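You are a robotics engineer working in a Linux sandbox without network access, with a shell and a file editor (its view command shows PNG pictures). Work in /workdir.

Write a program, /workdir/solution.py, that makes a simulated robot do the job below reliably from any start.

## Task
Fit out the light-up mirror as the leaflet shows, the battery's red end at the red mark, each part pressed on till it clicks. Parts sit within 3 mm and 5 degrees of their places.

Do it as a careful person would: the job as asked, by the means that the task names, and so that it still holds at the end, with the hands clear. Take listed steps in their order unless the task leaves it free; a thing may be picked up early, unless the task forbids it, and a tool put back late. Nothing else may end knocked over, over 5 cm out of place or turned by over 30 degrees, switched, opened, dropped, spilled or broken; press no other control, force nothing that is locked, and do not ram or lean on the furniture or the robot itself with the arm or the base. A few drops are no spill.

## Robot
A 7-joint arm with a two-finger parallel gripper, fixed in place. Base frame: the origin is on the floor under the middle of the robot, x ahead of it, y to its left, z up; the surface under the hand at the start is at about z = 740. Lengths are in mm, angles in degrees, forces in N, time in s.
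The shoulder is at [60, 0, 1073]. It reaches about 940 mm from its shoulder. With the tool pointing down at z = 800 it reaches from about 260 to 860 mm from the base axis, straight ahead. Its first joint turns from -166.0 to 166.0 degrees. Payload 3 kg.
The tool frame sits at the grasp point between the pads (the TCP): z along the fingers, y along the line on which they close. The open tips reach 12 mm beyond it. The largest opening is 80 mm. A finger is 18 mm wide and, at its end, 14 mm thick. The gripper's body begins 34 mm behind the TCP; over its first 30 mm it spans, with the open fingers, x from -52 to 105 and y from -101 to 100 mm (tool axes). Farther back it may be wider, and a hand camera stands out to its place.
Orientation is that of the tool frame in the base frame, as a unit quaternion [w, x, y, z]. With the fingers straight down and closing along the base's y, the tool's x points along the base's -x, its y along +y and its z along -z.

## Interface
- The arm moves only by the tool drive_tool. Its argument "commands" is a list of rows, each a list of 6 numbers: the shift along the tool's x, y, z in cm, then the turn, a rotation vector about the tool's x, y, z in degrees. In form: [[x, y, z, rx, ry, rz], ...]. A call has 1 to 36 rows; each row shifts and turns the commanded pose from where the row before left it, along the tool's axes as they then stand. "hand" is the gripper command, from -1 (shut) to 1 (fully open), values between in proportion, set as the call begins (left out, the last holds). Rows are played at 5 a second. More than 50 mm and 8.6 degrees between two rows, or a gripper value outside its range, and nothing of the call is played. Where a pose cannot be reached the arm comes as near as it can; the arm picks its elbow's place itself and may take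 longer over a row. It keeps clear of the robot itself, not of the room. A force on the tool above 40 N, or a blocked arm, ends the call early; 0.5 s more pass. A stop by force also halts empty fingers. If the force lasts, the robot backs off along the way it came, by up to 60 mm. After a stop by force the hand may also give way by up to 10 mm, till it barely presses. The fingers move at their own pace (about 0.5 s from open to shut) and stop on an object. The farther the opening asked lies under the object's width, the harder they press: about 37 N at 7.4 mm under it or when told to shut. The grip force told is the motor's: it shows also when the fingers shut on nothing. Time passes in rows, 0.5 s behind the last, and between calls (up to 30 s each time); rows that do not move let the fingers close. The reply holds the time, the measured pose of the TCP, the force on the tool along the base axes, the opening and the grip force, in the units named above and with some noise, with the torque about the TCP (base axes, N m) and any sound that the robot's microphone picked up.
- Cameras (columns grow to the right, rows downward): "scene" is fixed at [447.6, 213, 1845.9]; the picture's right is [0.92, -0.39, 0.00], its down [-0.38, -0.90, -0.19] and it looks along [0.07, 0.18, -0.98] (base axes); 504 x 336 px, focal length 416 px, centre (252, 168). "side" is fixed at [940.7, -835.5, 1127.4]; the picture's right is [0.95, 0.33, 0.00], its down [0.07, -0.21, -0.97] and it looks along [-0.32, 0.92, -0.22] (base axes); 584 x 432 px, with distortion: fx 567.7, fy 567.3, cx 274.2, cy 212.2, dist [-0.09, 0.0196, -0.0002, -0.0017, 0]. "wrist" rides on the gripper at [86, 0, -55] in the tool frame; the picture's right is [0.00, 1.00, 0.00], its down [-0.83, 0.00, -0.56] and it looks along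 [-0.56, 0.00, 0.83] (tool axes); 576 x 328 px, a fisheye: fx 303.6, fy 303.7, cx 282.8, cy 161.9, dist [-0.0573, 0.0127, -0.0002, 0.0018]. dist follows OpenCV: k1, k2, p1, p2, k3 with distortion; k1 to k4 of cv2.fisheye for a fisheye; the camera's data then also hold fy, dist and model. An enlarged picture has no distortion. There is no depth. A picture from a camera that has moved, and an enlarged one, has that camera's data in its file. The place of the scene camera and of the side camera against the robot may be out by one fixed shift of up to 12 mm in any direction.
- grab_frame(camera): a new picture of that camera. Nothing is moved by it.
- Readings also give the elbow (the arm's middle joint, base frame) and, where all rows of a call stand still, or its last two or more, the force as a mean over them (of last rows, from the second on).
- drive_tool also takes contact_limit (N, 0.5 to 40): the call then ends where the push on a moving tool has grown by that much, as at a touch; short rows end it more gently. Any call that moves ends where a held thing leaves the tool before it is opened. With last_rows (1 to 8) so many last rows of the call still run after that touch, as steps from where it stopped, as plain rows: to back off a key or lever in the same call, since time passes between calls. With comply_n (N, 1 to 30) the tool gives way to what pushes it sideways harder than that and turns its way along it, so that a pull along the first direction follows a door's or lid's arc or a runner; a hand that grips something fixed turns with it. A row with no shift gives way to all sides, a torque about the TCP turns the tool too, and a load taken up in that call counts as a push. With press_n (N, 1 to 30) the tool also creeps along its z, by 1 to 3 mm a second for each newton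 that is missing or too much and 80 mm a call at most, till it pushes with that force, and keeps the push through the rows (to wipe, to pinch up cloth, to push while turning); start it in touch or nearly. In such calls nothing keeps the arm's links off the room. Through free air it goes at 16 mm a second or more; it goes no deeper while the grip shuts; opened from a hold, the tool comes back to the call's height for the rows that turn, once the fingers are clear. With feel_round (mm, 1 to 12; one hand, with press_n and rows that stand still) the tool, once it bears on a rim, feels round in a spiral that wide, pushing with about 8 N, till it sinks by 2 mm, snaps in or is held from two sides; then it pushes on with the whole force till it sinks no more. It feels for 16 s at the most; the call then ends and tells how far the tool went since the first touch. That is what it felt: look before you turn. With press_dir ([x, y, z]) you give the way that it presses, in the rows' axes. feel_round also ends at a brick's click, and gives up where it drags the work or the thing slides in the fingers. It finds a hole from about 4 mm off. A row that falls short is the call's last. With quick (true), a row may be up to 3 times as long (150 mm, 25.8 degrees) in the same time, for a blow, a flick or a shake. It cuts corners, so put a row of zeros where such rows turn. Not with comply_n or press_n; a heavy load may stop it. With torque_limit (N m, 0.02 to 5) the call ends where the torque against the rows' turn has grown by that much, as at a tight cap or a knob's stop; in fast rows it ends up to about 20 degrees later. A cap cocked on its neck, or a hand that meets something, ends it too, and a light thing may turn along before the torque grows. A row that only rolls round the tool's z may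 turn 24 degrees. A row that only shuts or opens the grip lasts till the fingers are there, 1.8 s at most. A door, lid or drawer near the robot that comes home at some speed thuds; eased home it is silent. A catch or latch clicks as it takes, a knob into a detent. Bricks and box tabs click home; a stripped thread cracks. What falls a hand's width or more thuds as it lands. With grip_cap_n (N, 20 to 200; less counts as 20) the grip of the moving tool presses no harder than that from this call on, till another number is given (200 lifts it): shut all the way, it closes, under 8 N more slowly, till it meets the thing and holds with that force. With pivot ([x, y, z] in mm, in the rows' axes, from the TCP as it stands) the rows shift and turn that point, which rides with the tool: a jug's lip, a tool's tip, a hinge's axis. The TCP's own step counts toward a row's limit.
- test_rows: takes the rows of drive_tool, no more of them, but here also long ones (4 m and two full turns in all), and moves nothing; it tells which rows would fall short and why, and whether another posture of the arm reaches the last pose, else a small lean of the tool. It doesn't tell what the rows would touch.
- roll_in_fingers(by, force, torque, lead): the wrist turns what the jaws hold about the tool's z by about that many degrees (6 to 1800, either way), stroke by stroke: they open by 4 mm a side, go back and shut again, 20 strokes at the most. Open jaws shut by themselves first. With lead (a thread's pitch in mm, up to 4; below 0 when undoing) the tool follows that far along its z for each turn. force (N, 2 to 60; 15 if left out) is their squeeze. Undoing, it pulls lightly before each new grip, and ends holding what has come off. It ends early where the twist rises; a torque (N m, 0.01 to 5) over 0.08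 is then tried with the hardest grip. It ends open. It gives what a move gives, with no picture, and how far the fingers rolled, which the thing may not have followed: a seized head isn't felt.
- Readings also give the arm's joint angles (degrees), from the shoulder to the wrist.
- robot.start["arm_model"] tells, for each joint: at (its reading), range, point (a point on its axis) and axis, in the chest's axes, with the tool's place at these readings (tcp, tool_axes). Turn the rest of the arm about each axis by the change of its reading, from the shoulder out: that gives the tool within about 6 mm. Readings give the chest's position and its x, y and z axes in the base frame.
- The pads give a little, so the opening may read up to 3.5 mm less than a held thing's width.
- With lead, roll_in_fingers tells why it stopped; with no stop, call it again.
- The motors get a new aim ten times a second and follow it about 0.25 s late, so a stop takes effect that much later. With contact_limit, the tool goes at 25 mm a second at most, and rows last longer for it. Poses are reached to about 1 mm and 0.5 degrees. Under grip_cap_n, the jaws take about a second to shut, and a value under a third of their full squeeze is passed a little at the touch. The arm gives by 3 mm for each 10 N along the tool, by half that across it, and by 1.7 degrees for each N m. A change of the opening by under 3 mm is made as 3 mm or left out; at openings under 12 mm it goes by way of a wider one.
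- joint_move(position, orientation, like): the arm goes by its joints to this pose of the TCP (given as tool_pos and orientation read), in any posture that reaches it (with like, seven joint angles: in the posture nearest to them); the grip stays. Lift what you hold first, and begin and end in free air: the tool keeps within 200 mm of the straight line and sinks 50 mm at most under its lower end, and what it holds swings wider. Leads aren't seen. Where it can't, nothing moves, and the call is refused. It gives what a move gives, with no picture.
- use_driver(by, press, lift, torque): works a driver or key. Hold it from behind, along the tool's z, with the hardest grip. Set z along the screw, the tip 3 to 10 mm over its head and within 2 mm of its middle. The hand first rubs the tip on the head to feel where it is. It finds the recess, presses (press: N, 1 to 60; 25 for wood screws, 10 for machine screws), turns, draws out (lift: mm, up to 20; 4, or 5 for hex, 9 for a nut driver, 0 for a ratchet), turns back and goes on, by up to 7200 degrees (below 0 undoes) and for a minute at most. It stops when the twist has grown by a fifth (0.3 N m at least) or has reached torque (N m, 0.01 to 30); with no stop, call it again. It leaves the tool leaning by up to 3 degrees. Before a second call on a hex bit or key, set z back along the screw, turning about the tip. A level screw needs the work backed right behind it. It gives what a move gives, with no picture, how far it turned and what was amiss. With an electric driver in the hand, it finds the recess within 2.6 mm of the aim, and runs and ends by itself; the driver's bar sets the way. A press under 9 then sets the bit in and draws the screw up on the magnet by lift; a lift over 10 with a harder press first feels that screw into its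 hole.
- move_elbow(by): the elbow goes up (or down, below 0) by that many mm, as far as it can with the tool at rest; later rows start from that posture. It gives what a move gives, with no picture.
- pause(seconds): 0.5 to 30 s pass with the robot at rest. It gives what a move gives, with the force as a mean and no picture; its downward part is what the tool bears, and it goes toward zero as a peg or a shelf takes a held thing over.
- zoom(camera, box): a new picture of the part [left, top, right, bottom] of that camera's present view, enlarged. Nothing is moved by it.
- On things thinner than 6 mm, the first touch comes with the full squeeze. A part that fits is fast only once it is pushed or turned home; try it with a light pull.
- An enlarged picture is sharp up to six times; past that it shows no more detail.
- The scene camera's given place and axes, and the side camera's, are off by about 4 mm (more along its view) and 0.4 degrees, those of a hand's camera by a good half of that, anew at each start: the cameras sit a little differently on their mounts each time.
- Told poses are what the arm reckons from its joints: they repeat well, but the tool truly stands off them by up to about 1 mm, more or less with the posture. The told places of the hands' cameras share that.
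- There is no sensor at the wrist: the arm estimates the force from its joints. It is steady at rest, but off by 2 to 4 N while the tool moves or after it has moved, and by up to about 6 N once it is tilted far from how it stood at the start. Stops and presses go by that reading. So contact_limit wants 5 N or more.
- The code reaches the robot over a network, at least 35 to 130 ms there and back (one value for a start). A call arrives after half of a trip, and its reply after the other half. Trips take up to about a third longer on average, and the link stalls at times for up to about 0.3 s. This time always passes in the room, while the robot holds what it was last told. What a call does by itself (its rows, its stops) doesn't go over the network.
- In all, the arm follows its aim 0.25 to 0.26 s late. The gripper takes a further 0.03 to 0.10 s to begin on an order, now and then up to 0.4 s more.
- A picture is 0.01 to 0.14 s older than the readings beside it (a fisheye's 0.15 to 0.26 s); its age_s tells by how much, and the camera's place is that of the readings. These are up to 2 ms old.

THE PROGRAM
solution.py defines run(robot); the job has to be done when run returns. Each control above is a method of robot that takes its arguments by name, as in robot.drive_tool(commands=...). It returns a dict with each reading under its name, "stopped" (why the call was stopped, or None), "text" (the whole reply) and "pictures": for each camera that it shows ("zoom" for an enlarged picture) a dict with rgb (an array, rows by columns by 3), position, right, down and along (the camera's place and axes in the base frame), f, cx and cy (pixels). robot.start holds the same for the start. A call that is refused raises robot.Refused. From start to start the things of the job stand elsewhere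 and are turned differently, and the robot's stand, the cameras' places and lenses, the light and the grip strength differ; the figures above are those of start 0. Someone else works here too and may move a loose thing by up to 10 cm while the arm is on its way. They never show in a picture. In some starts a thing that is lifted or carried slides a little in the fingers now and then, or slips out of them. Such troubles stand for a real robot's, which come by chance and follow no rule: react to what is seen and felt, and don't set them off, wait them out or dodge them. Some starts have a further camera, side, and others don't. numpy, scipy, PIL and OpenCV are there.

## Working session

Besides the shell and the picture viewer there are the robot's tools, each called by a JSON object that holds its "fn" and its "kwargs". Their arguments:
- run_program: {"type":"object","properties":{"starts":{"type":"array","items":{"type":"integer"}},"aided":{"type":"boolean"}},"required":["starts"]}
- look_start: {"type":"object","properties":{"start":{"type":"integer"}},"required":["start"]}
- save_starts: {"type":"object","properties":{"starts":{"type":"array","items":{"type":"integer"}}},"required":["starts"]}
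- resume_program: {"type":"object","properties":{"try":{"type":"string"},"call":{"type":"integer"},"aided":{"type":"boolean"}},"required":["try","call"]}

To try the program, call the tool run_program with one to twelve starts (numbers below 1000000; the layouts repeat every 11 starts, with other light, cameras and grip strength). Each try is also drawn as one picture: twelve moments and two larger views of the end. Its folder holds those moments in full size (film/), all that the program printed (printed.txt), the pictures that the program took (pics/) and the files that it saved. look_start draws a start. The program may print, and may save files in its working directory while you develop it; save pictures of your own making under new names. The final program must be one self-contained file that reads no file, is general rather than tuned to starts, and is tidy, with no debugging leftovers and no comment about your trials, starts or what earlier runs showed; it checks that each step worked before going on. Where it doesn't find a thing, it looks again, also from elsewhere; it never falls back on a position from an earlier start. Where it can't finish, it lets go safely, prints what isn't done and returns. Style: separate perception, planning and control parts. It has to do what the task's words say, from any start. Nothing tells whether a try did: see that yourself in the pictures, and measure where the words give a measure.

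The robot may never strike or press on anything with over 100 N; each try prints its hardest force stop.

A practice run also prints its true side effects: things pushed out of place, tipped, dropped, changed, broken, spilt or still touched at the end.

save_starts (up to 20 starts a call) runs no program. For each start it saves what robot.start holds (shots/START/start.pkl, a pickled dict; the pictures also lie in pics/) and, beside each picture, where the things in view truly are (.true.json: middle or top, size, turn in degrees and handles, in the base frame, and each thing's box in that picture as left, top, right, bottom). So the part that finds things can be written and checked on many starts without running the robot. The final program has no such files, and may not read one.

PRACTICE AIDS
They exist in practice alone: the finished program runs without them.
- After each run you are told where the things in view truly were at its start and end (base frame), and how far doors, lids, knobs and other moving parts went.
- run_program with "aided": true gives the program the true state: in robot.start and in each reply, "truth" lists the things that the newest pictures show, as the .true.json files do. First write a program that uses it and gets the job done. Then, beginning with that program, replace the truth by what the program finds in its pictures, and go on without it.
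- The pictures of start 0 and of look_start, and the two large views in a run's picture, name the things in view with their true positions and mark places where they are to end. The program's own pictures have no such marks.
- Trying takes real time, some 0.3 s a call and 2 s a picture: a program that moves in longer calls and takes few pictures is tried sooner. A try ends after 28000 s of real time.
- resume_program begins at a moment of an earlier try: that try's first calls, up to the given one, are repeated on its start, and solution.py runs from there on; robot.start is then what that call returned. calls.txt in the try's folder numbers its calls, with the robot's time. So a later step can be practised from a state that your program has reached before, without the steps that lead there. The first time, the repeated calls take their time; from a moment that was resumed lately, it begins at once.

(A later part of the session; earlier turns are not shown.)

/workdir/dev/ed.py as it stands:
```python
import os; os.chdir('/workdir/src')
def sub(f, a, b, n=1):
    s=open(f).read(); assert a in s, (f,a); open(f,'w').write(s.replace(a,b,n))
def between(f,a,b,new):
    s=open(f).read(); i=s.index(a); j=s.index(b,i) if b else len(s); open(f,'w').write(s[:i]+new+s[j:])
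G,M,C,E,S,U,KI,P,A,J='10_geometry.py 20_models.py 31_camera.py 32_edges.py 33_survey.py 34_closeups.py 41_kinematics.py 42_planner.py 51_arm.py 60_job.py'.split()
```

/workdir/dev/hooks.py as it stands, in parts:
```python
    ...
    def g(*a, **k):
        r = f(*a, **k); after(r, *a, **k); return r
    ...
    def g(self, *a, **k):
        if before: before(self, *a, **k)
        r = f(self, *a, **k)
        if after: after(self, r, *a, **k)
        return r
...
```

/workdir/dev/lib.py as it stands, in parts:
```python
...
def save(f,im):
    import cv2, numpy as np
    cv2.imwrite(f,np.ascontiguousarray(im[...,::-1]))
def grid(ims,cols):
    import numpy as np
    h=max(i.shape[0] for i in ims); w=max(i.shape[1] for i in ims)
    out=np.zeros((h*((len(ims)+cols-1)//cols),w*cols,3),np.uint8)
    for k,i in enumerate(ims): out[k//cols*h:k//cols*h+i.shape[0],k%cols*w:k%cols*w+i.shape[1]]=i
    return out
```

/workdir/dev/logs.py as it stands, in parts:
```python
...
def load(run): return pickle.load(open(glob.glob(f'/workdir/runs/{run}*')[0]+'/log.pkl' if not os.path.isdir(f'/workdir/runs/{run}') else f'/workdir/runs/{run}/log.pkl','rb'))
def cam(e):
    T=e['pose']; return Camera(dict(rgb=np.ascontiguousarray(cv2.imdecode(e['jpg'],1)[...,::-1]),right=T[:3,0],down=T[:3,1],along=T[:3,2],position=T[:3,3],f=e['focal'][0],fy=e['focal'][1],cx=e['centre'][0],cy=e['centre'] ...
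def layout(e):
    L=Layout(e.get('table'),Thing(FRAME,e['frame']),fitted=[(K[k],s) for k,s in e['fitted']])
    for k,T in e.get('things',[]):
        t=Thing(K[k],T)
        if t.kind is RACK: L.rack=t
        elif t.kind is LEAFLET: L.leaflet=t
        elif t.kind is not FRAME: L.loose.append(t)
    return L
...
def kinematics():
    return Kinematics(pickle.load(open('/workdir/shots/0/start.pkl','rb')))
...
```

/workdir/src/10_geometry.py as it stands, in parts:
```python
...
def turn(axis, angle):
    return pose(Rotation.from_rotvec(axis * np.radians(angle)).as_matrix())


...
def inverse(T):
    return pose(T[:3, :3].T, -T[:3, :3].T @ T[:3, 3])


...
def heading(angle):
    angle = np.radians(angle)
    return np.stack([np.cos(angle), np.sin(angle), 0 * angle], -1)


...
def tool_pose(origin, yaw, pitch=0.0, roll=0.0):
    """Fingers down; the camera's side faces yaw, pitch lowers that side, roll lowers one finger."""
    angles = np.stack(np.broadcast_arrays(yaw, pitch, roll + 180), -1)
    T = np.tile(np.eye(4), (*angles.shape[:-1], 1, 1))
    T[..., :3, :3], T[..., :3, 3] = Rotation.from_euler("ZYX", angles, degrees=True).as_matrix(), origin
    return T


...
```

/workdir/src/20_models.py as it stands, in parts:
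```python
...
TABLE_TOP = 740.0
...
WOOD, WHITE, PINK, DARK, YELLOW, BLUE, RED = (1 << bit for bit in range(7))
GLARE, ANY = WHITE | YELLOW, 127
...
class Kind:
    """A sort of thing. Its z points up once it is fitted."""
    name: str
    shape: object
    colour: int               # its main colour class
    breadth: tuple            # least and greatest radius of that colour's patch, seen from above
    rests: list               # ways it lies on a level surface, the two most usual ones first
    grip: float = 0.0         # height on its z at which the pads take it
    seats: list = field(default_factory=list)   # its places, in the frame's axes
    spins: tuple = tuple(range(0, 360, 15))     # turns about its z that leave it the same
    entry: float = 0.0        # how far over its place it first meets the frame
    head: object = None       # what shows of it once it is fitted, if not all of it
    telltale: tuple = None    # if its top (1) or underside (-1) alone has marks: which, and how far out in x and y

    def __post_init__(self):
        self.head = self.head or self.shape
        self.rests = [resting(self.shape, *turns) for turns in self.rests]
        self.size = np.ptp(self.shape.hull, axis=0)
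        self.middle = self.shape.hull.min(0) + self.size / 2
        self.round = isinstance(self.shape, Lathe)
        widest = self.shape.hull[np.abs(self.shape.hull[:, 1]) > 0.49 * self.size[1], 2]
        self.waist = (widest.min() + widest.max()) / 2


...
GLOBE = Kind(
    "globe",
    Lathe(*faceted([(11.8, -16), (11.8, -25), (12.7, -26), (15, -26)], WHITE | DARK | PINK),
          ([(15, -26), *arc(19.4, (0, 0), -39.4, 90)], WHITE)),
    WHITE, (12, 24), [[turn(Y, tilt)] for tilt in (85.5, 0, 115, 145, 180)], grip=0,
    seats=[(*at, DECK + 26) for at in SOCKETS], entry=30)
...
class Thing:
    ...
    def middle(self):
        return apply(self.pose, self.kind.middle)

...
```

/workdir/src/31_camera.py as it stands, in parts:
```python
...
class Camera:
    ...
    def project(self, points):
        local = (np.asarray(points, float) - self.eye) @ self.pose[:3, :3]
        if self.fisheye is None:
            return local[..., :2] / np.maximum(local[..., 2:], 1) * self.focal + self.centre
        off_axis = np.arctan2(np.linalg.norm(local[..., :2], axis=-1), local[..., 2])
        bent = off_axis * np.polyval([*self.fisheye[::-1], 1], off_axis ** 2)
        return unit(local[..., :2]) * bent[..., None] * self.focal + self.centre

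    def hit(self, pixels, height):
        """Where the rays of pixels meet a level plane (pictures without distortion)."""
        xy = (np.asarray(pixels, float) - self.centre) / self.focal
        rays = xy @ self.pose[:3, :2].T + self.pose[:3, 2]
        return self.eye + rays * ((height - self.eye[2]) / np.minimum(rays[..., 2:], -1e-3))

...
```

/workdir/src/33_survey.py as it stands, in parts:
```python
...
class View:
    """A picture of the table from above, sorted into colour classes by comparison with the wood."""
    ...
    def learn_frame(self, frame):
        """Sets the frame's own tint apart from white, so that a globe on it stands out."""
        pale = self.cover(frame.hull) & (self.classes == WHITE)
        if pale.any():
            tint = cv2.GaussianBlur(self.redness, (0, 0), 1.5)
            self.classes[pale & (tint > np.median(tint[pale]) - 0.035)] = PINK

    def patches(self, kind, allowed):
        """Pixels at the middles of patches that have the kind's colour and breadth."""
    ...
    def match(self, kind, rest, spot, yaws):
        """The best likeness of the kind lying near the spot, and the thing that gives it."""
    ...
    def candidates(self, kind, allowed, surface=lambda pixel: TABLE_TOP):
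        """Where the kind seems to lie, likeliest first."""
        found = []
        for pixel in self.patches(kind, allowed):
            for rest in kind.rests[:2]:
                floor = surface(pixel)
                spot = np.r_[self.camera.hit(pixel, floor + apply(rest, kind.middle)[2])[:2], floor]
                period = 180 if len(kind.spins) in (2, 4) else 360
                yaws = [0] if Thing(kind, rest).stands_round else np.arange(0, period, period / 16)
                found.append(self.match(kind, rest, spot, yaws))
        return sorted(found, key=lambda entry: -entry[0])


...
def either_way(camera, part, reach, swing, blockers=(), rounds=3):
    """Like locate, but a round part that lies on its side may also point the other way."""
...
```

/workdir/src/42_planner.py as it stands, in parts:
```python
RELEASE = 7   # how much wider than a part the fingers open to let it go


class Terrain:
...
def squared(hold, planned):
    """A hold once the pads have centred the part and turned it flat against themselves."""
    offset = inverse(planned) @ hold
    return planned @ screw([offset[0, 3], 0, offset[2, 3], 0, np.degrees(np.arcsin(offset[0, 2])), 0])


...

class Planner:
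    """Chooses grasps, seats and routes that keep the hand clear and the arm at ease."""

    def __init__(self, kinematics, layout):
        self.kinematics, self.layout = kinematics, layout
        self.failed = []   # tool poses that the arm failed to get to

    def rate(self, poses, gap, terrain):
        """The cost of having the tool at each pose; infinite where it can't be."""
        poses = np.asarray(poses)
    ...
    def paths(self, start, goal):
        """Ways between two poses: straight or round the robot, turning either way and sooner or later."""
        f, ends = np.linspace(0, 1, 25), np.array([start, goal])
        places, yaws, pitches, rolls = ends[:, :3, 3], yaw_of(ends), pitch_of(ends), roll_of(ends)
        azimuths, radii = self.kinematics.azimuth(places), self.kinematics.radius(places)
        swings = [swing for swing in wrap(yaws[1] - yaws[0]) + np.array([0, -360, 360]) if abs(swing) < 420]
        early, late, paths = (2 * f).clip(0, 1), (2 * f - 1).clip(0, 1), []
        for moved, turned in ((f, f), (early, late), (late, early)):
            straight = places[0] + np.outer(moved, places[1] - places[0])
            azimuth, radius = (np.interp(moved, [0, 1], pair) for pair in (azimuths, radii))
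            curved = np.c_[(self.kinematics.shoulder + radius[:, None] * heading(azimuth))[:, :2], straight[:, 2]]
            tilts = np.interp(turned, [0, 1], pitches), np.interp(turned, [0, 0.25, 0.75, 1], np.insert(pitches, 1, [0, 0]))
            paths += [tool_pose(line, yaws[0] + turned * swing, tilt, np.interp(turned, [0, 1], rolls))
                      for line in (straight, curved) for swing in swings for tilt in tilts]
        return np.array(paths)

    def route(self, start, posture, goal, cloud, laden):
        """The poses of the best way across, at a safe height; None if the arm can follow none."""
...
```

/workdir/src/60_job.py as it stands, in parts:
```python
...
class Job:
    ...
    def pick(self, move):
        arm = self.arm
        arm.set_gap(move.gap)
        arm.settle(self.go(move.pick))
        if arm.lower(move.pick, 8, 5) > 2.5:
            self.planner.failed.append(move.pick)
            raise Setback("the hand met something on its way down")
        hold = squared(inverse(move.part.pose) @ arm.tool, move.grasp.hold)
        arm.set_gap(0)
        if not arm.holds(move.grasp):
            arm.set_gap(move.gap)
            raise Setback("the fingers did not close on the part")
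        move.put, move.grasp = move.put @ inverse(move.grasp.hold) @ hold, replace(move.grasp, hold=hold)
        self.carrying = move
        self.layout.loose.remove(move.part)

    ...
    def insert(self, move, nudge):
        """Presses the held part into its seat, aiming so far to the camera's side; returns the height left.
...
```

View /workdir/m2.png

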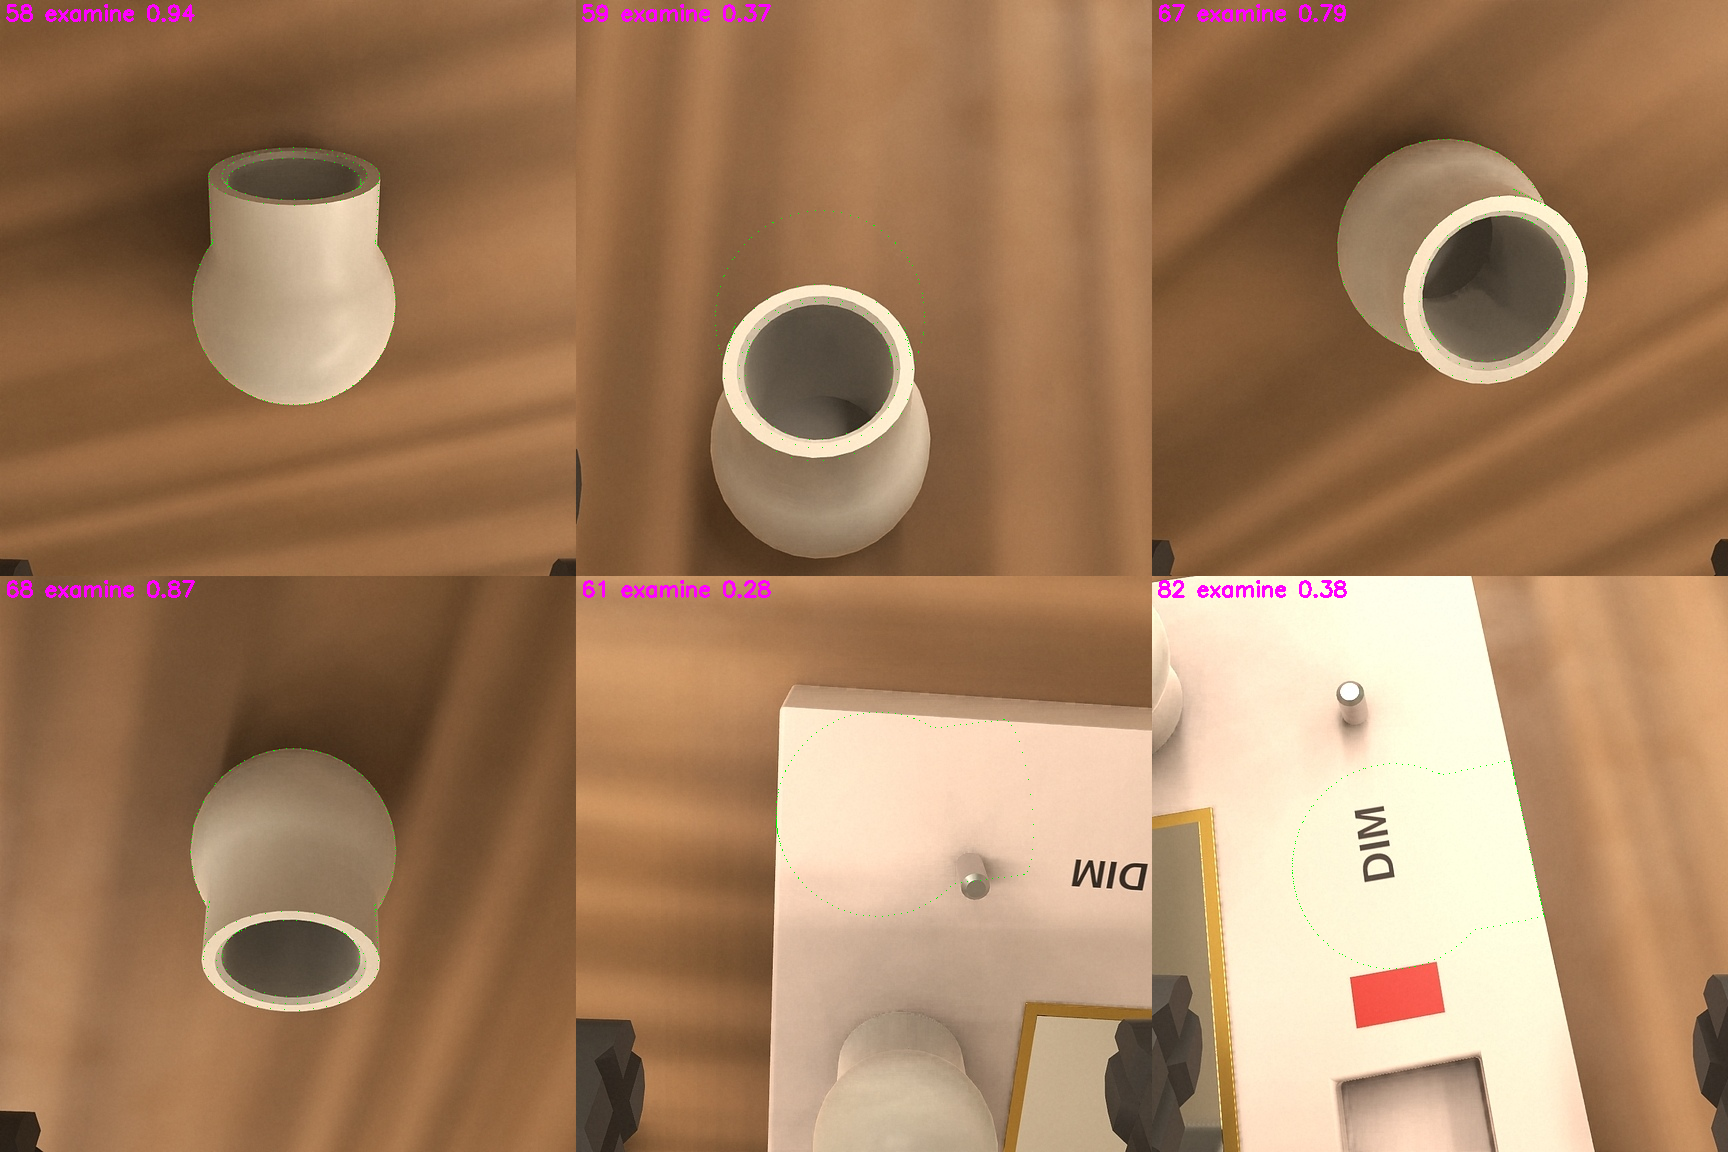

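View /workdir/m1.png

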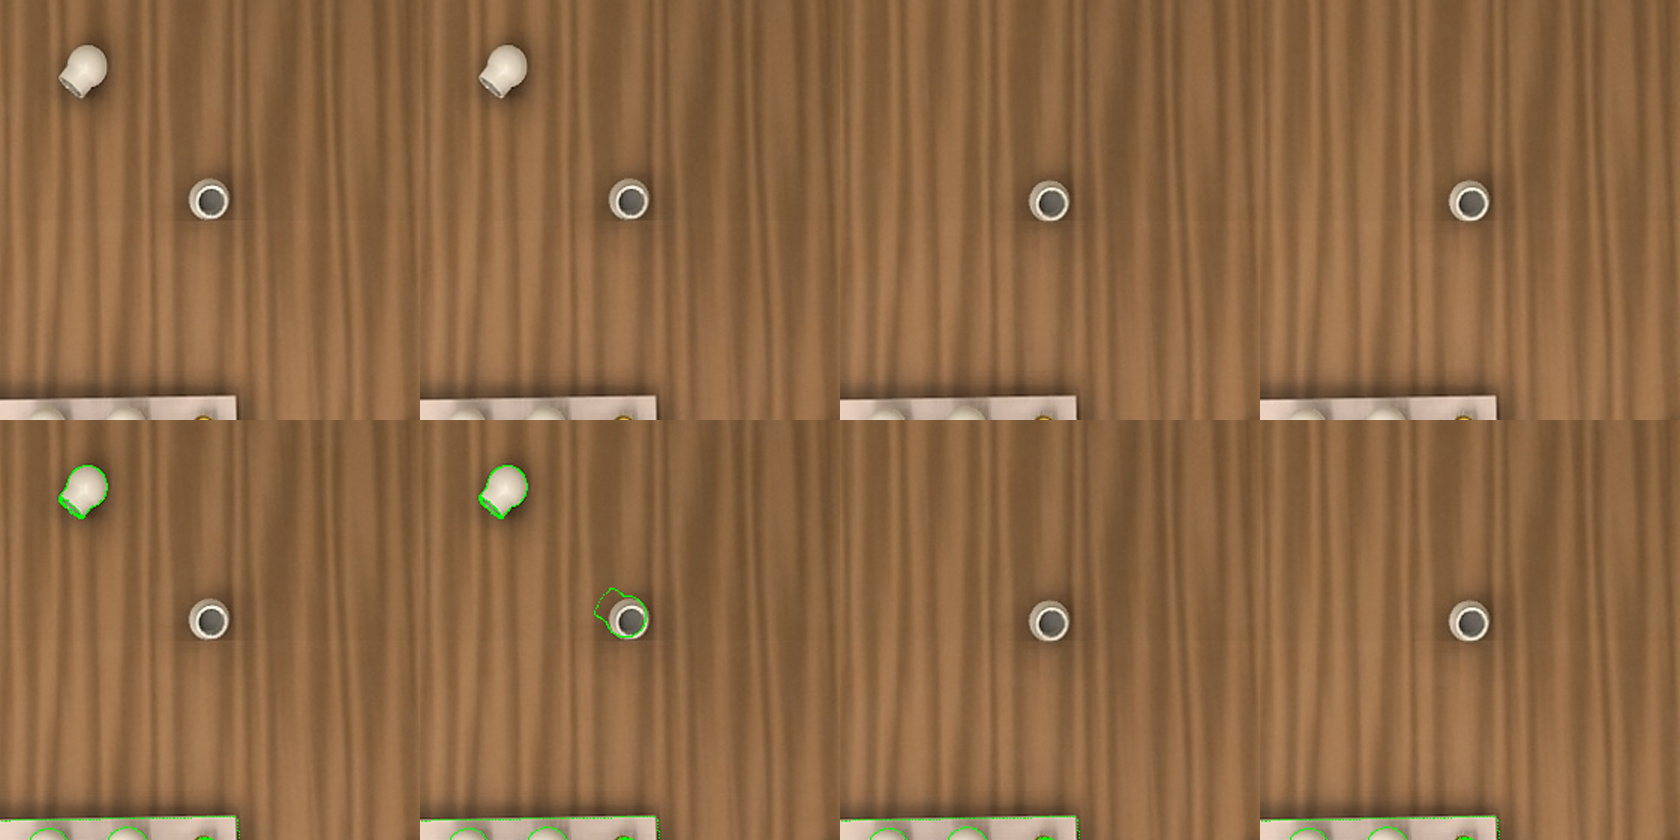

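```bash
cd /workdir && grep -v '^ *$' runs/028_start201/printed.txt | cut -c1-200 | grep -n -E "globe [1-4] |survey|NOROUTE|40 N|passed|pick globe|left the tool|^globe" | head -60; cat dev/t18.py dev/t19.py dev/t24.py; cat dev/lib.py | head -40
```

```text
1:  #0 survey True [8, 8, 1, 1, 1, 1] odd [] [412.0, 283.2, 753.0]
9:  #6 survey True [8, 8, 1, 1, 1, 1] odd [] [417.2, 292.4, 753.0]
101:t612 pick globe [280.0, 467.0] pitch 0 gap 52 cost 3.8 -> [247.0, 652.0]
104:t639 pick globe [250.0, 650.0] pitch -54 gap 52 cost 1.8 -> (-116, 27, 52.0)
112:t676 pick globe [530.0, 488.0] pitch 0 gap 52 cost 3.6 -> [247.0, 652.0]
115:t706 pick globe [248.0, 650.0] pitch -54 gap 52 cost 2.0 -> (-116, -46, 52.0)
122:  #47 examine globe 1 [370.1, 535.0] moved [1.6, -8.0, 4.5] 112 q0.84
123:t746 pick globe [370.0, 535.0] pitch -15 gap 52 cost 0.7 -> (116, -46, 52.0)
133:t794 pick globe [453.0, 569.0] pitch 0 gap 52 cost 3.2 -> [247.0, 652.0]
136:t827 pick globe [249.0, 651.0] pitch -54 gap 52 cost 1.8 -> (116, 27, 52.0)
144:t868 pick globe [310.0, 558.0] pitch 0 gap 52 cost 3.1 -> [247.0, 652.0]
147:t898 pick globe [249.0, 651.0] pitch -54 gap 52 cost 1.8 -> (-39, 100, 52.0)
155:t944 pick globe [346.0, 626.0] pitch 0 gap 52 cost 3.0 -> [247.0, 652.0]
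158:t970 pick globe [250.0, 651.0] pitch -54 gap 52 cost 1.9 -> (-116, 100, 52.0)
166:t1011 pick globe [165.0, 538.0] pitch -54 gap 52 cost 2.8 -> (116, 100, 52.0)
168:     {} [240.0, 489.9, 856.9] F [-1.7, 2.8, 1.3] gap 0.0  stopped in row 19: the held thing left the tool; the commanded pose is now the measured one
169:globe: a move ended early: stopped in row 19: the held thing left the tool; the commanded pose is now the measured one
170:  #65 survey True [0, 2, 1, 1, 1, 1] odd [] [415.1, 291.2, 753.0]
174:t1055 pick globe [367.0, 524.0] pitch -0 gap 52 cost 3.9 -> [300.0, 503.0]
177:t1086 pick globe [300.0, 501.0] pitch -54 gap 52 cost 1.7 -> (116, 100, 52.0)
185:t1123 pick globe [303.0, 720.0] pitch -0 gap 52 cost 3.2 -> [203.0, 602.0]
188:t1153 pick globe [200.0, 600.0] pitch -54 gap 52 cost 1.8 -> (39, 100, 52.0)
220:     {'contact_limit': 31.0} [-0.0, 1.0, -1.5] F [2.5, -2.7, 3.1] gap 17.0 snap stopped in row 19: the force on the tool passed its limit at 40 N (the readings are from after the stop); the commanded 
from logs import *
g=load(sys.argv[1]); e=g[int(sys.argv[2])]; L=layout(e); L.clutter=e['clutter']; Pl=Planner(kinematics(),L)
start,posture,goal,cloud,laden=e['args']; print(np.degrees(Pl.kinematics.limits).round().tolist(), yaw_of(start),pitch_of(start),yaw_of(goal),pitch_of(goal), np.degrees(Pl.kinematics.solve([goal])[0]).round())
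paths,terrain=Pl.paths(start,goal),Terrain(L)
for path in paths: path[:,2,3]=np.maximum(path[:,2,3],Pl.travel_height(path,cloud[::2],terrain).max())
q=np.tile(posture,(len(paths),1)); rows=[]
for step in range(25):
    q,reached=Pl.kinematics.refine(paths[:,step],q,8 if 0<step<20 else 16); risk=Pl.arm_risk(q,terrain)
    rows.append(['x' if not r else 'R' if k==np.inf else '.' for r,k in zip(reached,risk)])
for p,r,qq in zip(paths,np.array(rows).T,q): print(''.join(r),round(p[:,2,3].max()),np.degrees(qq).round())
from logs import *
import time
for run,i in [('022_start13',58),('022_start16',36),('022_start9',79),('022_start9',84)]:
    g=load(run); e=g[i]; L=layout(e); L.clutter=e['clutter']; Pl=Planner(kinematics(),L)
    t=time.time(); r=Pl.route(*e['args']); print(run,i,r is not None,round(time.time()-t,2))
from logs import *
import time
def plan(run,i,kind,fix=None):
    g=load(run); e=g[i]; L=layout(e); c=cam(e); n=run.split('start')[1]
    read_layout(View(c,L.table),L,[])
    Pl=Planner(Kinematics(pickle.load(open(f'/workdir/shots/{n}/start.pkl','rb'))),L); k=K[kind]
    parts=[p for p in L.loose if p.kind is k]
    if fix is not None:
        L.loose.remove(parts[0]); parts=[Thing(k,flat(*parts[0].middle[:2],parts[0].floor,bearing(parts[0].pose[:3,0]))@k.rests[fix])]; L.loose+=parts
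    print(run,i,[(p.middle.round().tolist(),p.rest) for p in parts]); seat=Pl.next_seat(k)
    for _ in range(6):
        t=time.time(); m=Pl.next_move(parts,seat)
        if m is None: print('   NO WAY',round(time.time()-t,1)); return
        print('   rest',m.part.rest,'pitch',round(pitch_of(m.pick)),'->',round(pitch_of(m.put)),'gap',m.gap,'cost %.1f'%m.cost,m.seat,round(time.time()-t,1),'s')
        if m.seat: return
        h=Thing(k,m.put@inverse(m.grasp.hold)); p=h.settled(TABLE_TOP); print('      drop',round(h.hull[:,2].min()-TABLE_TOP,1)); L.loose.remove(m.part); L.loose.append(p); parts=[p]
if __name__=='__main__':
    plan('026_start3',79,'battery',3); plan('026_start7',117,'knob',2); plan('026_start9',107,'cover'); plan('026_start9',107,'button',2)
import pickle,sys,glob,json,time,os
def src(*names):
    for f in sorted(glob.glob('/workdir/src/*.py')):
        if not names or os.path.basename(f)[:2] in names: exec(compile(open(f).read(),f,'exec'),sys._getframe(1).f_globals)
def save(f,im):
    import cv2, numpy as np
    cv2.imwrite(f,np.ascontiguousarray(im[...,::-1]))
def grid(ims,cols):
    import numpy as np
    h=max(i.shape[0] for i in ims); w=max(i.shape[1] for i in ims)
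    out=np.zeros((h*((len(ims)+cols-1)//cols),w*cols,3),np.uint8)
    for k,i in enumerate(ims): out[k//cols*h:k//cols*h+i.shape[0],k%cols*w:k%cols*w+i.shape[1]]=i
    return out
```

```bash
cd /workdir/dev && sed -i "s/Pl=Planner(kinematics(),L)/Pl=Planner(kinematics(),L)/" t18.py && for a in "028_start207 69" "028_start206 66" "028_start208 80"; do echo == $a; python t18.py $a | awk 'NR==1||NR%2==0' | head -14; done; grep -B6 -A3 NOROUTE ../runs/028_start206/printed.txt ../runs/028_start208/printed.txt | cut -c22-200
```

```text
== 028_start207 69
[[-164.0, 164.0], [-99.0, 99.0], [-164.0, 164.0], [6.0, 174.0], [-164.0, 164.0], [-33.0, 179.0], [-209.0, 119.0]] 103.43847035191499 -7.726511137577098 -90.0 -79.33939164996033 [[ 45.  89. -34.  22. -33. 117. -65.]]
..........xxxxxxxxxxxxxxx 889 [ 51.  84. -41.  34. -25. 111. -63.]
...............xxxxxxxxxx 889 [ 54.  84.   4.  33. 103. -28.  95.]
..........xxxxxxxxxxxxxxx 889 [ 46.  90. -39.  21. -28. 117. -66.]
...............xxxxxxxxxx 889 [ 55.  80.   5.  44.  86. -28. 114.]
.................xxxxxxxx 889 [ 47.  89. -41.  23. -25. 116. -66.]
....................xxxxx 889 [ 54.  84.   8.  31. 104. -28.  95.]
.................xxxxxxxx 889 [ 47.  89. -41.  23. -25. 116. -66.]
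....................xxxxx 889 [ 54.  85.   8.  30. 104. -28.  95.]
.....xxxxxxx....xxxxxxxxx 889 [ 45.  90. -34.  20. -33. 117. -65.]
........xxxxxxxxxxxxxxxxx 889 [ 54.  79.   6.  46.  84. -28. 114.]
.....xxxxxxx...xxxxxxxxxx 889 [ 44.  93. -36.  14. -31. 120. -67.]
........xxxxxxxxxxxxxxxxx 889 [ 52.  87.  16.  28.  95. -28. 100.]
== 028_start206 66
[[-164.0, 164.0], [-99.0, 99.0], [-164.0, 164.0], [6.0, 174.0], [-164.0, 164.0], [-33.0, 179.0], [-209.0, 119.0]] 36.211012168038096 -41.9154563416055 -129.51755683868404 29.999999999999996 [[ 81.  68.  -5.  53. -18.  34.  42.]]
....xxxxxxxxxxxxxxxx.xxxx 839 [ 79.  94.  -2.  11. -15.  60.  34.]
.........xxxxxxxxxxxxxxxx 839 [  56.   79.   51.   49.  -81.   50. -204.]
....xxxxxxxxxxxxxxxx.xxxx 839 [ 79.  94.  -2.  11. -15.  60.  34.]
.........xxxxxxxxxxxxxxxx 839 [  56.   79.   50.   49.  -81.   50. -204.]
.............xxxxxxxxx... 839 [ 84.  69. -10.  53. -11.  33.  39.]
................xxxxxxxxx 839 [  57.   77.   45.   50.  -75.   47. -204.]
.............xxxxxxxxx... 839 [ 84.  69. -10.  53. -11.  33.  39.]
................xxxxxxxxx 839 [  58.   77.   44.   50.  -75.   47. -204.]
..xxxxxxx................ 839 [ 80.  68.  -4.  53. -20.  34.  43.]
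.....xxxxxxxxxxxxxxxxxxxx 839 [  55.   80.   54.   49.  -84.   52. -204.]
..xxxxxxx................ 839 [ 80.  68.  -4.  53. -20.  34.  43.]
.....xxxxxxxxxxxxxxxxxxxx 839 [  55.   80.   54.   49.  -84.   52. -204.]
== 028_start208 80
[[-164.0, 164.0], [-99.0, 99.0], [-164.0, 164.0], [6.0, 174.0], [-164.0, 164.0], [-33.0, 179.0], [-209.0, 119.0]] 89.35150674786475 -0.24265535932837812 59.99999999999999 -0.0 [[  30.    0.    2.  164.   -0.   16. -204.]]
.................xxxxxxxx 835 [  24.    0.    7.  164.   -0.   16. -204.]
......................xxx 835 [ 40.   0.  -9. 164.   0.  16. 114.]
.xxxxxxxxxxxxxxxx........ 835 [ -67.   47.   83.  157.  -76.   48. -159.]
.....................xxxx 835 [  17.    0.   14.  164.   -0.   16. -204.]
......................xxx 835 [ 44.   0. -12. 164.   0.  16. 114.]
.xxxxxxxxxxxxxxxx........ 835 [ -67.   46.   83.  157.  -75.   48. -159.]
...xxxxx................. 835 [ -67.   46.   83.  157.  -75.   47. -159.]
...xxxxx...............xx 835 [ 24.   0.   7. 164.   0.  16. 114.]
...xxxxx.....xxxxxxx..... 835 [ -68.   50.   83.  157.  -77.   51. -158.]
...xxxxx................. 835 [ -67.   46.   83.  157.  -75.   47. -159.]
...xxxxx...............xx 835 [ 24.   0.   7. 164.   0.  16. 114.]
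...xxxxx.....xxxxxxx..... 835 [ -68.   50.   83.  157.  -77.   51. -158.]
.......................xx 835 [  26.    0.    6.  164.   -0.   16. -204.]
printed.txt-  #64 held [1.2, 0.1, -0.0] [0.0, -0.5, 0.0] q0.96
printed.txt-     {'contact_limit': 8} [0.4, -0.4, 34.4] F [0.3, -1.0, -0.9] gap 37.6  
printed.txt-     {'contact_limit': 7} [0.4, 0.2, 1.4] F [-0.2, -1.6, 2.2] gap 37.6  
printed.txt-     {'contact_limit': 31.0} [1.0, 0.1, -1.4] F [0.4, -0.3, -1.4] gap 37.4 snap stop
printed.txt-  #65 examine globe 0 [253.3, 841.6] moved [-0.8, 2.8, 0.0] 0 q0.90
printed.txt-t1117 pick globe [253.0, 842.0] pitch 30 gap 52 cost 5.3 -> [149.0, 651.0]
printed.txt:  NOROUTE 66 [96.0, 64.0, -23.0, 67.0, -27.0, 27.0, -104.0] [231.0, 821.0, 837.0] [255.0, 842.0, 838.0]
printed.txt-globe: the arm did not get there
printed.txt-  ELBOW 45 rose 40 tool [-0.3, -0.1, 0.0] [103.0, 38.0, -125.0, 148.0, 35.0, 61.0, 17.0] [135.0, 24.0, -156.0, 150.0, 12.0, 53.0, 35.0] 
printed.txt-  #67 survey True [0, 1, 1, 1, 1, 1] odd [] [396.3, 467.3, 753.0]

printed.txt-   gap 16.4 37.2
printed.txt-  #78 frame [0.0, 0.3, -0.1] [0.0, 0.0, -0.1] q0.78
printed.txt-  #79 held [0.0, 0.0, -0.0] [-0.0, 0.0, -0.0] q0.90
printed.txt-     {'contact_limit': 8} [0.3, 0.1, 14.1] F [2.4, 1.9, -1.2] gap 16.4  
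printed.txt-     {'contact_limit': 7} [0.4, 0.0, 2.5] F [2.3, 1.0, -2.3] gap 16.4  stop
printed.txt-     {'contact_limit': 31.0} [0.1, 0.4, -0.7] F [2.6, -0.6, -1.6] gap 16.4 snap stop
printed.txt:  NOROUTE 80 [32.0, 10.0, 24.0, 151.0, -11.0, 21.0, -203.0] [283.0, 366.0, 835.0] [365.0, 186.0, 835.0]
printed.txt-knob: the arm did not get there
printed.txt-  #81 survey True [0, 0, 0, 0, 0, 1] odd [] [429.0, 360.6, 753.0]
printed.txt-  #82 examine knob 0 [365.2, 186.1] moved [0.2, 0.3, 0.0] 0 q0.98
```

```bash
cd /workdir/dev && python - <<'PY'
from ed import *
sub(J,"hold = squared(inverse(move.part.pose) @ arm.tool, move.grasp.hold)","hold = squared(move.grasp.hold @ inverse(move.pick) @ arm.tool, move.grasp.hold)")
PY
grep -A4 "t746 pick" ../runs/028_start201/printed.txt | cut -c1-150
cat > t30.py <<'PY'
from logs import *
COL={WOOD:(150,100,50),WHITE:(255,255,255),PINK:(255,180,200),DARK:(0,0,0),YELLOW:(255,255,0),BLUE:(0,0,255),RED:(255,0,0),GLARE:(0,255,255)}
ims=[];ims2=[]
for a in sys.argv[1:]:
    run,i,xy=a.split(':'); g=load(run); e=g[int(i)]; c=cam(e); P=np.array([*map(float,xy.split(',')),760.]); p=c.project(P).astype(int)
    L=layout(e); v=View(c,L.table); v.learn_frame(L.frame)
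    cl=np.zeros_like(c.rgb)
    for k,col in COL.items(): cl[v.classes==k]=col
    for im,o in ((c.rgb,ims),(cl,ims2)):
        im=np.pad(im,((50,50),(50,50),(0,0)))[p[1]+5:p[1]+95,p[0]+5:p[0]+95]; o.append(cv2.resize(im,(360,360),interpolation=cv2.INTER_NEAREST))
    px=v.patches(GLOBE,v.clear); px=px[np.linalg.norm(px-p,axis=1)<30]; print(a,px-p)
    for q in px:
        for r,rest in enumerate(GLOBE.rests):
            spot=np.r_[c.hit(q,TABLE_TOP+20)[:2],TABLE_TOP]
            s,t=v.match(GLOBE,rest,spot,[0] if Thing(GLOBE,rest).stands_round else np.arange(0,360,22.5))
            t2,qq=either_way(c,t,3,12,rounds=2); print('  rest',r,round(s,2),round(qq,2),'score',round(s+.7*qq+.2*(r==0),2),t2.middle.round())
save('/workdir/m1.png',grid(ims+ims2,len(ims)))
PY
python t30.py 028_start207:60:708,228 028_start207:77:708,228 028_start207:84:708,228 028_start201:6:370,535; grep -l "globe 4\|globe 3\|globe 2" ../runs/*/printed.txt
```

```text
t746 pick globe [370.0, 535.0] pitch -15 gap 52 cost 0.7 -> (116, -46, 52.0)
   gap 37.4 32.8
  #48 frame [1.1, 0.2, 0.2] [0.0, 0.0, 0.2] q0.95
  #49 held [-2.0, -0.3, -0.5] [-0.0, 22.9, -0.0] q0.91
  #50 frame [0.8, 0.3, -0.2] [0.0, 0.0, 0.2] q0.97
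028_start207:60:708,228 [[-0.5 -1.5]]
  rest 0 0.55 0.61 score 1.17 [700. 237. 758.]
  rest 1 0.54 0.91 score 1.18 [706. 230. 763.]
  rest 2 0.54 0.66 score 1.0 [709. 235. 760.]
  rest 3 0.83 0.8 score 1.39 [707. 232. 761.]
  rest 4 0.8 0.74 score 1.32 [707. 232. 762.]
028_start207:77:708,228 [[-0.5 -0.5]]
  rest 0 0.54 0.86 score 1.34 [710. 230. 758.]
  rest 1 0.54 0.92 score 1.18 [706. 228. 763.]
  rest 2 0.55 0.54 score 0.93 [703. 237. 760.]
  rest 3 0.85 0.82 score 1.43 [707. 230. 761.]
  rest 4 0.79 0.74 score 1.31 [707. 230. 762.]
028_start207:84:708,228 [[-0.5 -0.5]]
  rest 0 0.55 0.84 score 1.34 [710. 230. 758.]
  rest 1 0.56 0.92 score 1.2 [706. 228. 763.]
  rest 2 0.56 0.57 score 0.96 [695. 231. 760.]
  rest 3 0.86 0.73 score 1.37 [707. 230. 761.]
  rest 4 0.82 0.73 score 1.33 [707. 231. 762.]
028_start201:6:370,535 [[ 2.5 -1.5]]
  rest 0 0.87 0.81 score 1.63 [368. 543. 758.]
  rest 1 0.9 0.9 score 1.53 [371. 535. 763.]
  rest 2 0.93 0.78 score 1.47 [367. 543. 760.]
  rest 3 1.0 0.68 score 1.47 [369. 542. 761.]
  rest 4 0.85 0.43 score 1.15 [371. 535. 762.]
../runs/028_start200/printed.txt
../runs/028_start207/printed.txt
```

View /workdir/m1.png

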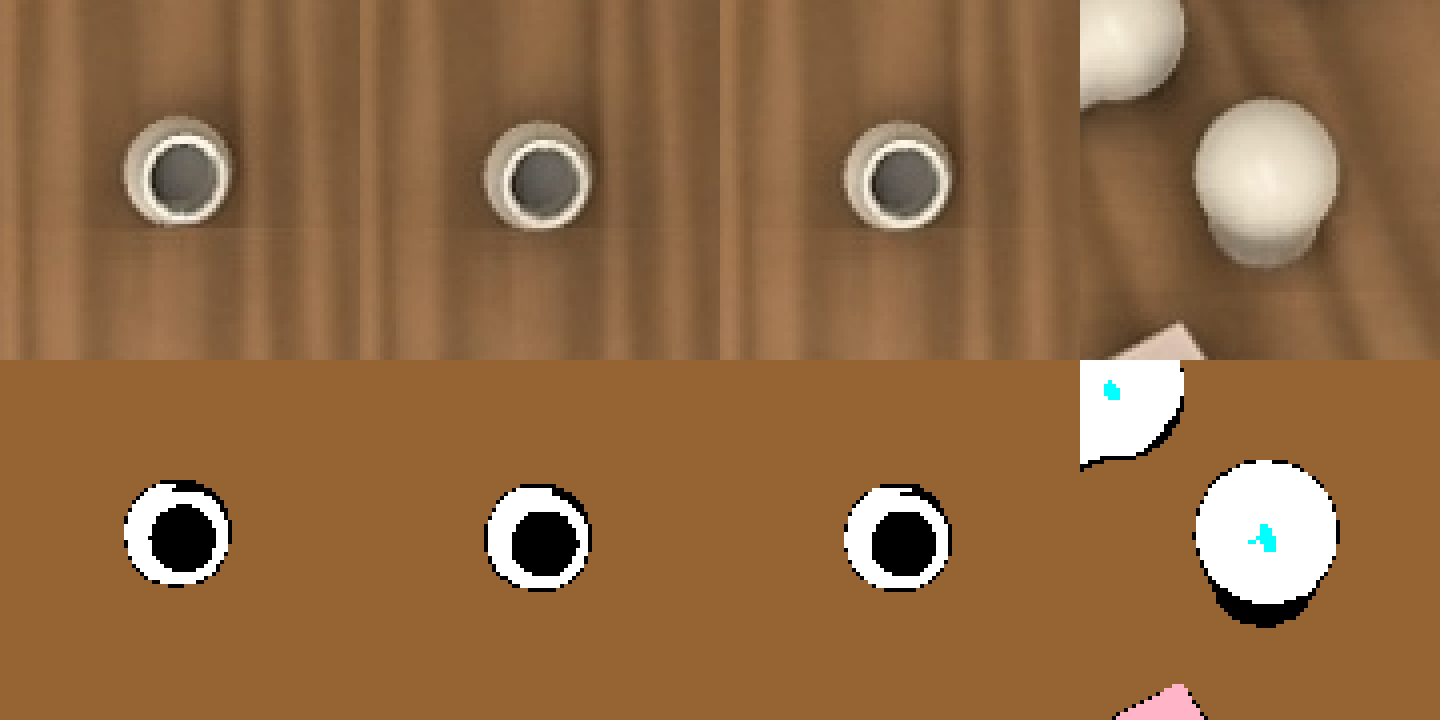

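```bash
cd /workdir/dev && python - <<'PY'
from ed import *
sub(M,"    rests: list               # ways it lies on a level surface, the two most usual ones first\n",
      "    rests: list               # ways it lies on a level surface, the most usual ones first\n    usual: int = 2            # how many of these a view from afar has to tell apart\n")
sub(M,"[[turn(Y, tilt)] for tilt in (85.5, 0, 115, 145, 180)], grip=0,","[[turn(Y, tilt)] for tilt in (85.5, 0, 180, 145, 115)], usual=3, grip=0,")
sub(S,"for rest in kind.rests[:2]:","for rest in kind.rests[:kind.usual]:")
sub(P,'''            azimuth, radius = (np.interp(moved, [0, 1], pair) for pair in (azimuths, radii))
            curved = np.c_[(self.kinematics.shoulder + radius[:, None] * heading(azimuth))[:, :2], straight[:, 2]]
            tilts = np.interp(turned, [0, 1], pitches), np.interp(turned, [0, 0.25, 0.75, 1], np.insert(pitches, 1, [0, 0]))
            paths += [tool_pose(line, yaws[0] + turned * swing, tilt, np.interp(turned, [0, 1], rolls))
                      for line in (straight, curved) for swing in swings for tilt in tilts]
''','''            outward = heading(np.interp(moved, [0, 1], azimuths))
            curves = [np.c_[(self.kinematics.shoulder + radius[:, None] * outward)[:, :2], straight[:, 2]]
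                      for radius in (np.interp(moved, [0, 1], radii), by_way_of(EASY_RADIUS, radii, f))]
            tilts = np.interp(turned, [0, 1], pitches), by_way_of(0, pitches, turned)
            paths += [tool_pose(line, yaws[0] + turned * swing, tilt, np.interp(turned, [0, 1], rolls))
                      for line in (straight, *curves) for swing in swings for tilt in tilts]
''')
sub(P,'''RELEASE = 7   # how much wider than a part the fingers open to let it go
''','''RELEASE = 7         # how much wider than a part the fingers open to let it go
EASY_RADIUS = 520   # how far from the shoulder the hand turns most freely
''')
sub(P,'''class Planner:
''','''def by_way_of(middle, ends, share):
    """A value that goes from one end to the other, and keeps to the middle one for half of the way."""
    return np.interp(share, [0, 0.25, 0.75, 1], [ends[0], middle, middle, ends[1]])


class Planner:
''')
PY
cat > t19.py <<'PY'
from logs import *
import time,re
for f in sorted(glob.glob('/workdir/runs/02[2-9]*/printed.txt')+glob.glob('/workdir/runs/03*/printed.txt')):
    run=f.split('/')[-2]
    for i in re.findall(r'NOROUTE (\d+)',open(f).read()):
        g=load(run); e=g[int(i)]; L=layout(e); L.clutter=e['clutter']; Pl=Planner(kinematics(),L)
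        t=time.time(); r=Pl.route(*e['args']); print(run,i,r is not None,round(time.time()-t,2))
PY
python t19.py; grep -v '^ *$' ../runs/028_start200/printed.txt | cut -c1-200 | grep -B3 -A14 -E "#50 examine"; grep -v '^ *$' ../runs/028_start200/printed.txt | cut -c1-160 | grep -B2 -A14 -E "^cover"
```

```text
022_start13 58 True 0.23
022_start16 36 False 0.24
022_start9 79 True 0.26
022_start9 84 True 0.26
027_start4 34 False 0.21
027_start4 39 False 0.21
028_start206 66 True 0.21
028_start207 69 False 0.21
028_start208 80 True 0.26
     {'contact_limit': 7} [47.5, 699.9, 771.4] F [-0.1, 0.7, 1.9] gap 37.1  stop
     {'contact_limit': 9} [47.6, 699.8, 771.4] F [-0.5, 0.8, 1.2] gap 37.1  stop
     {'contact_limit': 12} [47.7, 699.9, 771.3] F [-0.4, 0.7, 1.5] gap 37.1  stop
  #50 examine globe 0 [41.1, 704.6] moved [-8.2, 4.7, 0.0] 28 q0.00
globe: the part is not where it was seen
  #51 survey True [0, 5, 1, 1, 1, 1] odd [] [409.1, 447.1, 753.0]
  #52 examine globe 0 [202.1, 628.4] moved [0.1, -1.1, 0.1] 2 q0.90
t860 pick globe [202.0, 628.0] pitch 2 gap 52 cost 2.9 -> [203.0, 650.0]
   gap 37.2 42.1
  #53 examine globe 0 [200.5, 650.9] moved [0.5, 0.5, 0.0] 1 q0.88
t898 pick globe [200.0, 651.0] pitch -54 gap 52 cost 1.8 -> (-39, 100, 52.0)
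   gap 37.2 41.8
  #54 frame [0.1, -0.2, 0.1] [0.0, 0.0, 0.0] q0.88
  #55 held [0.4, -0.4, -0.2] [-0.0, -0.2, -0.0] q0.99
     {'contact_limit': 8} [-0.2, 0.0, 33.7] F [-1.9, 2.3, 0.7] gap 37.2  
     {'contact_limit': 7} [0.7, 0.1, 1.5] F [-1.9, 1.2, 1.6] gap 37.2  stop
     {'contact_limit': 31.0} [0.8, 0.1, 0.1] F [-2.0, 0.5, 1.2] gap 37.2 snap stop
  #56 examine globe 0 [422.0, 799.3] moved [-0.5, -0.0, 0.0] 0 q0.81
   gap 34.6 41.9
     {} [568.7, 309.9, 842.0] F [0.4, 1.4, 0.3] gap 0.0  stopped in row 9: the held thing left the tool; the commanded pose is now the measured one
cover: a move ended early: stopped in row 9: the held thing left the tool; the commanded pose is now the measured one
  #75 survey True [0, 0, 0, 1, 1, 1] odd [] [409.1, 447.1, 753.0]
  #76 frame [-0.2, -1.2, 0.1] [0.0, 0.0, -0.2] q0.97
  #77 sits [-5.9, -2.9, -6.9] q0.63
  #78 examine cover 0 [586.4, 298.0] moved [-0.2, 0.3, 0.0] 0 q0.91
t1257 pick cover [586.0, 298.0] pitch -0 gap 48 cost 1.6 -> (0, -100, 26.0)
   gap 34.4 41.8
  #79 frame [-0.8, -0.2, 0.2] [0.0, 0.0, -0.2] q0.96
  #80 held [-0.3, -0.2, -0.7] [0.0, 0.4, 0.0] q0.94
     {'contact_limit': 8} [-0.2, 0.4, 18.1] F [-1.2, 1.7, 2.3] gap 34.4  
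     {'contact_limit': 7} [-0.5, 0.3, 0.8] F [-1.2, 1.9, 5.2] gap 34.4  
     {'contact_limit': 28.8} [-0.3, 0.1, -0.3] F [-1.3, 1.6, 5.3] gap 34.4 snap stop
  #81 examine button 0 [538.4, 159.6] moved [0.4, 1.1, 0.0] 0 q0.96
t1298 pick button [538.0, 160.0] pitch -0 gap 31 cost 1.7 -> (-105, -100, 26.0)
   gap 16.5 41.6
```

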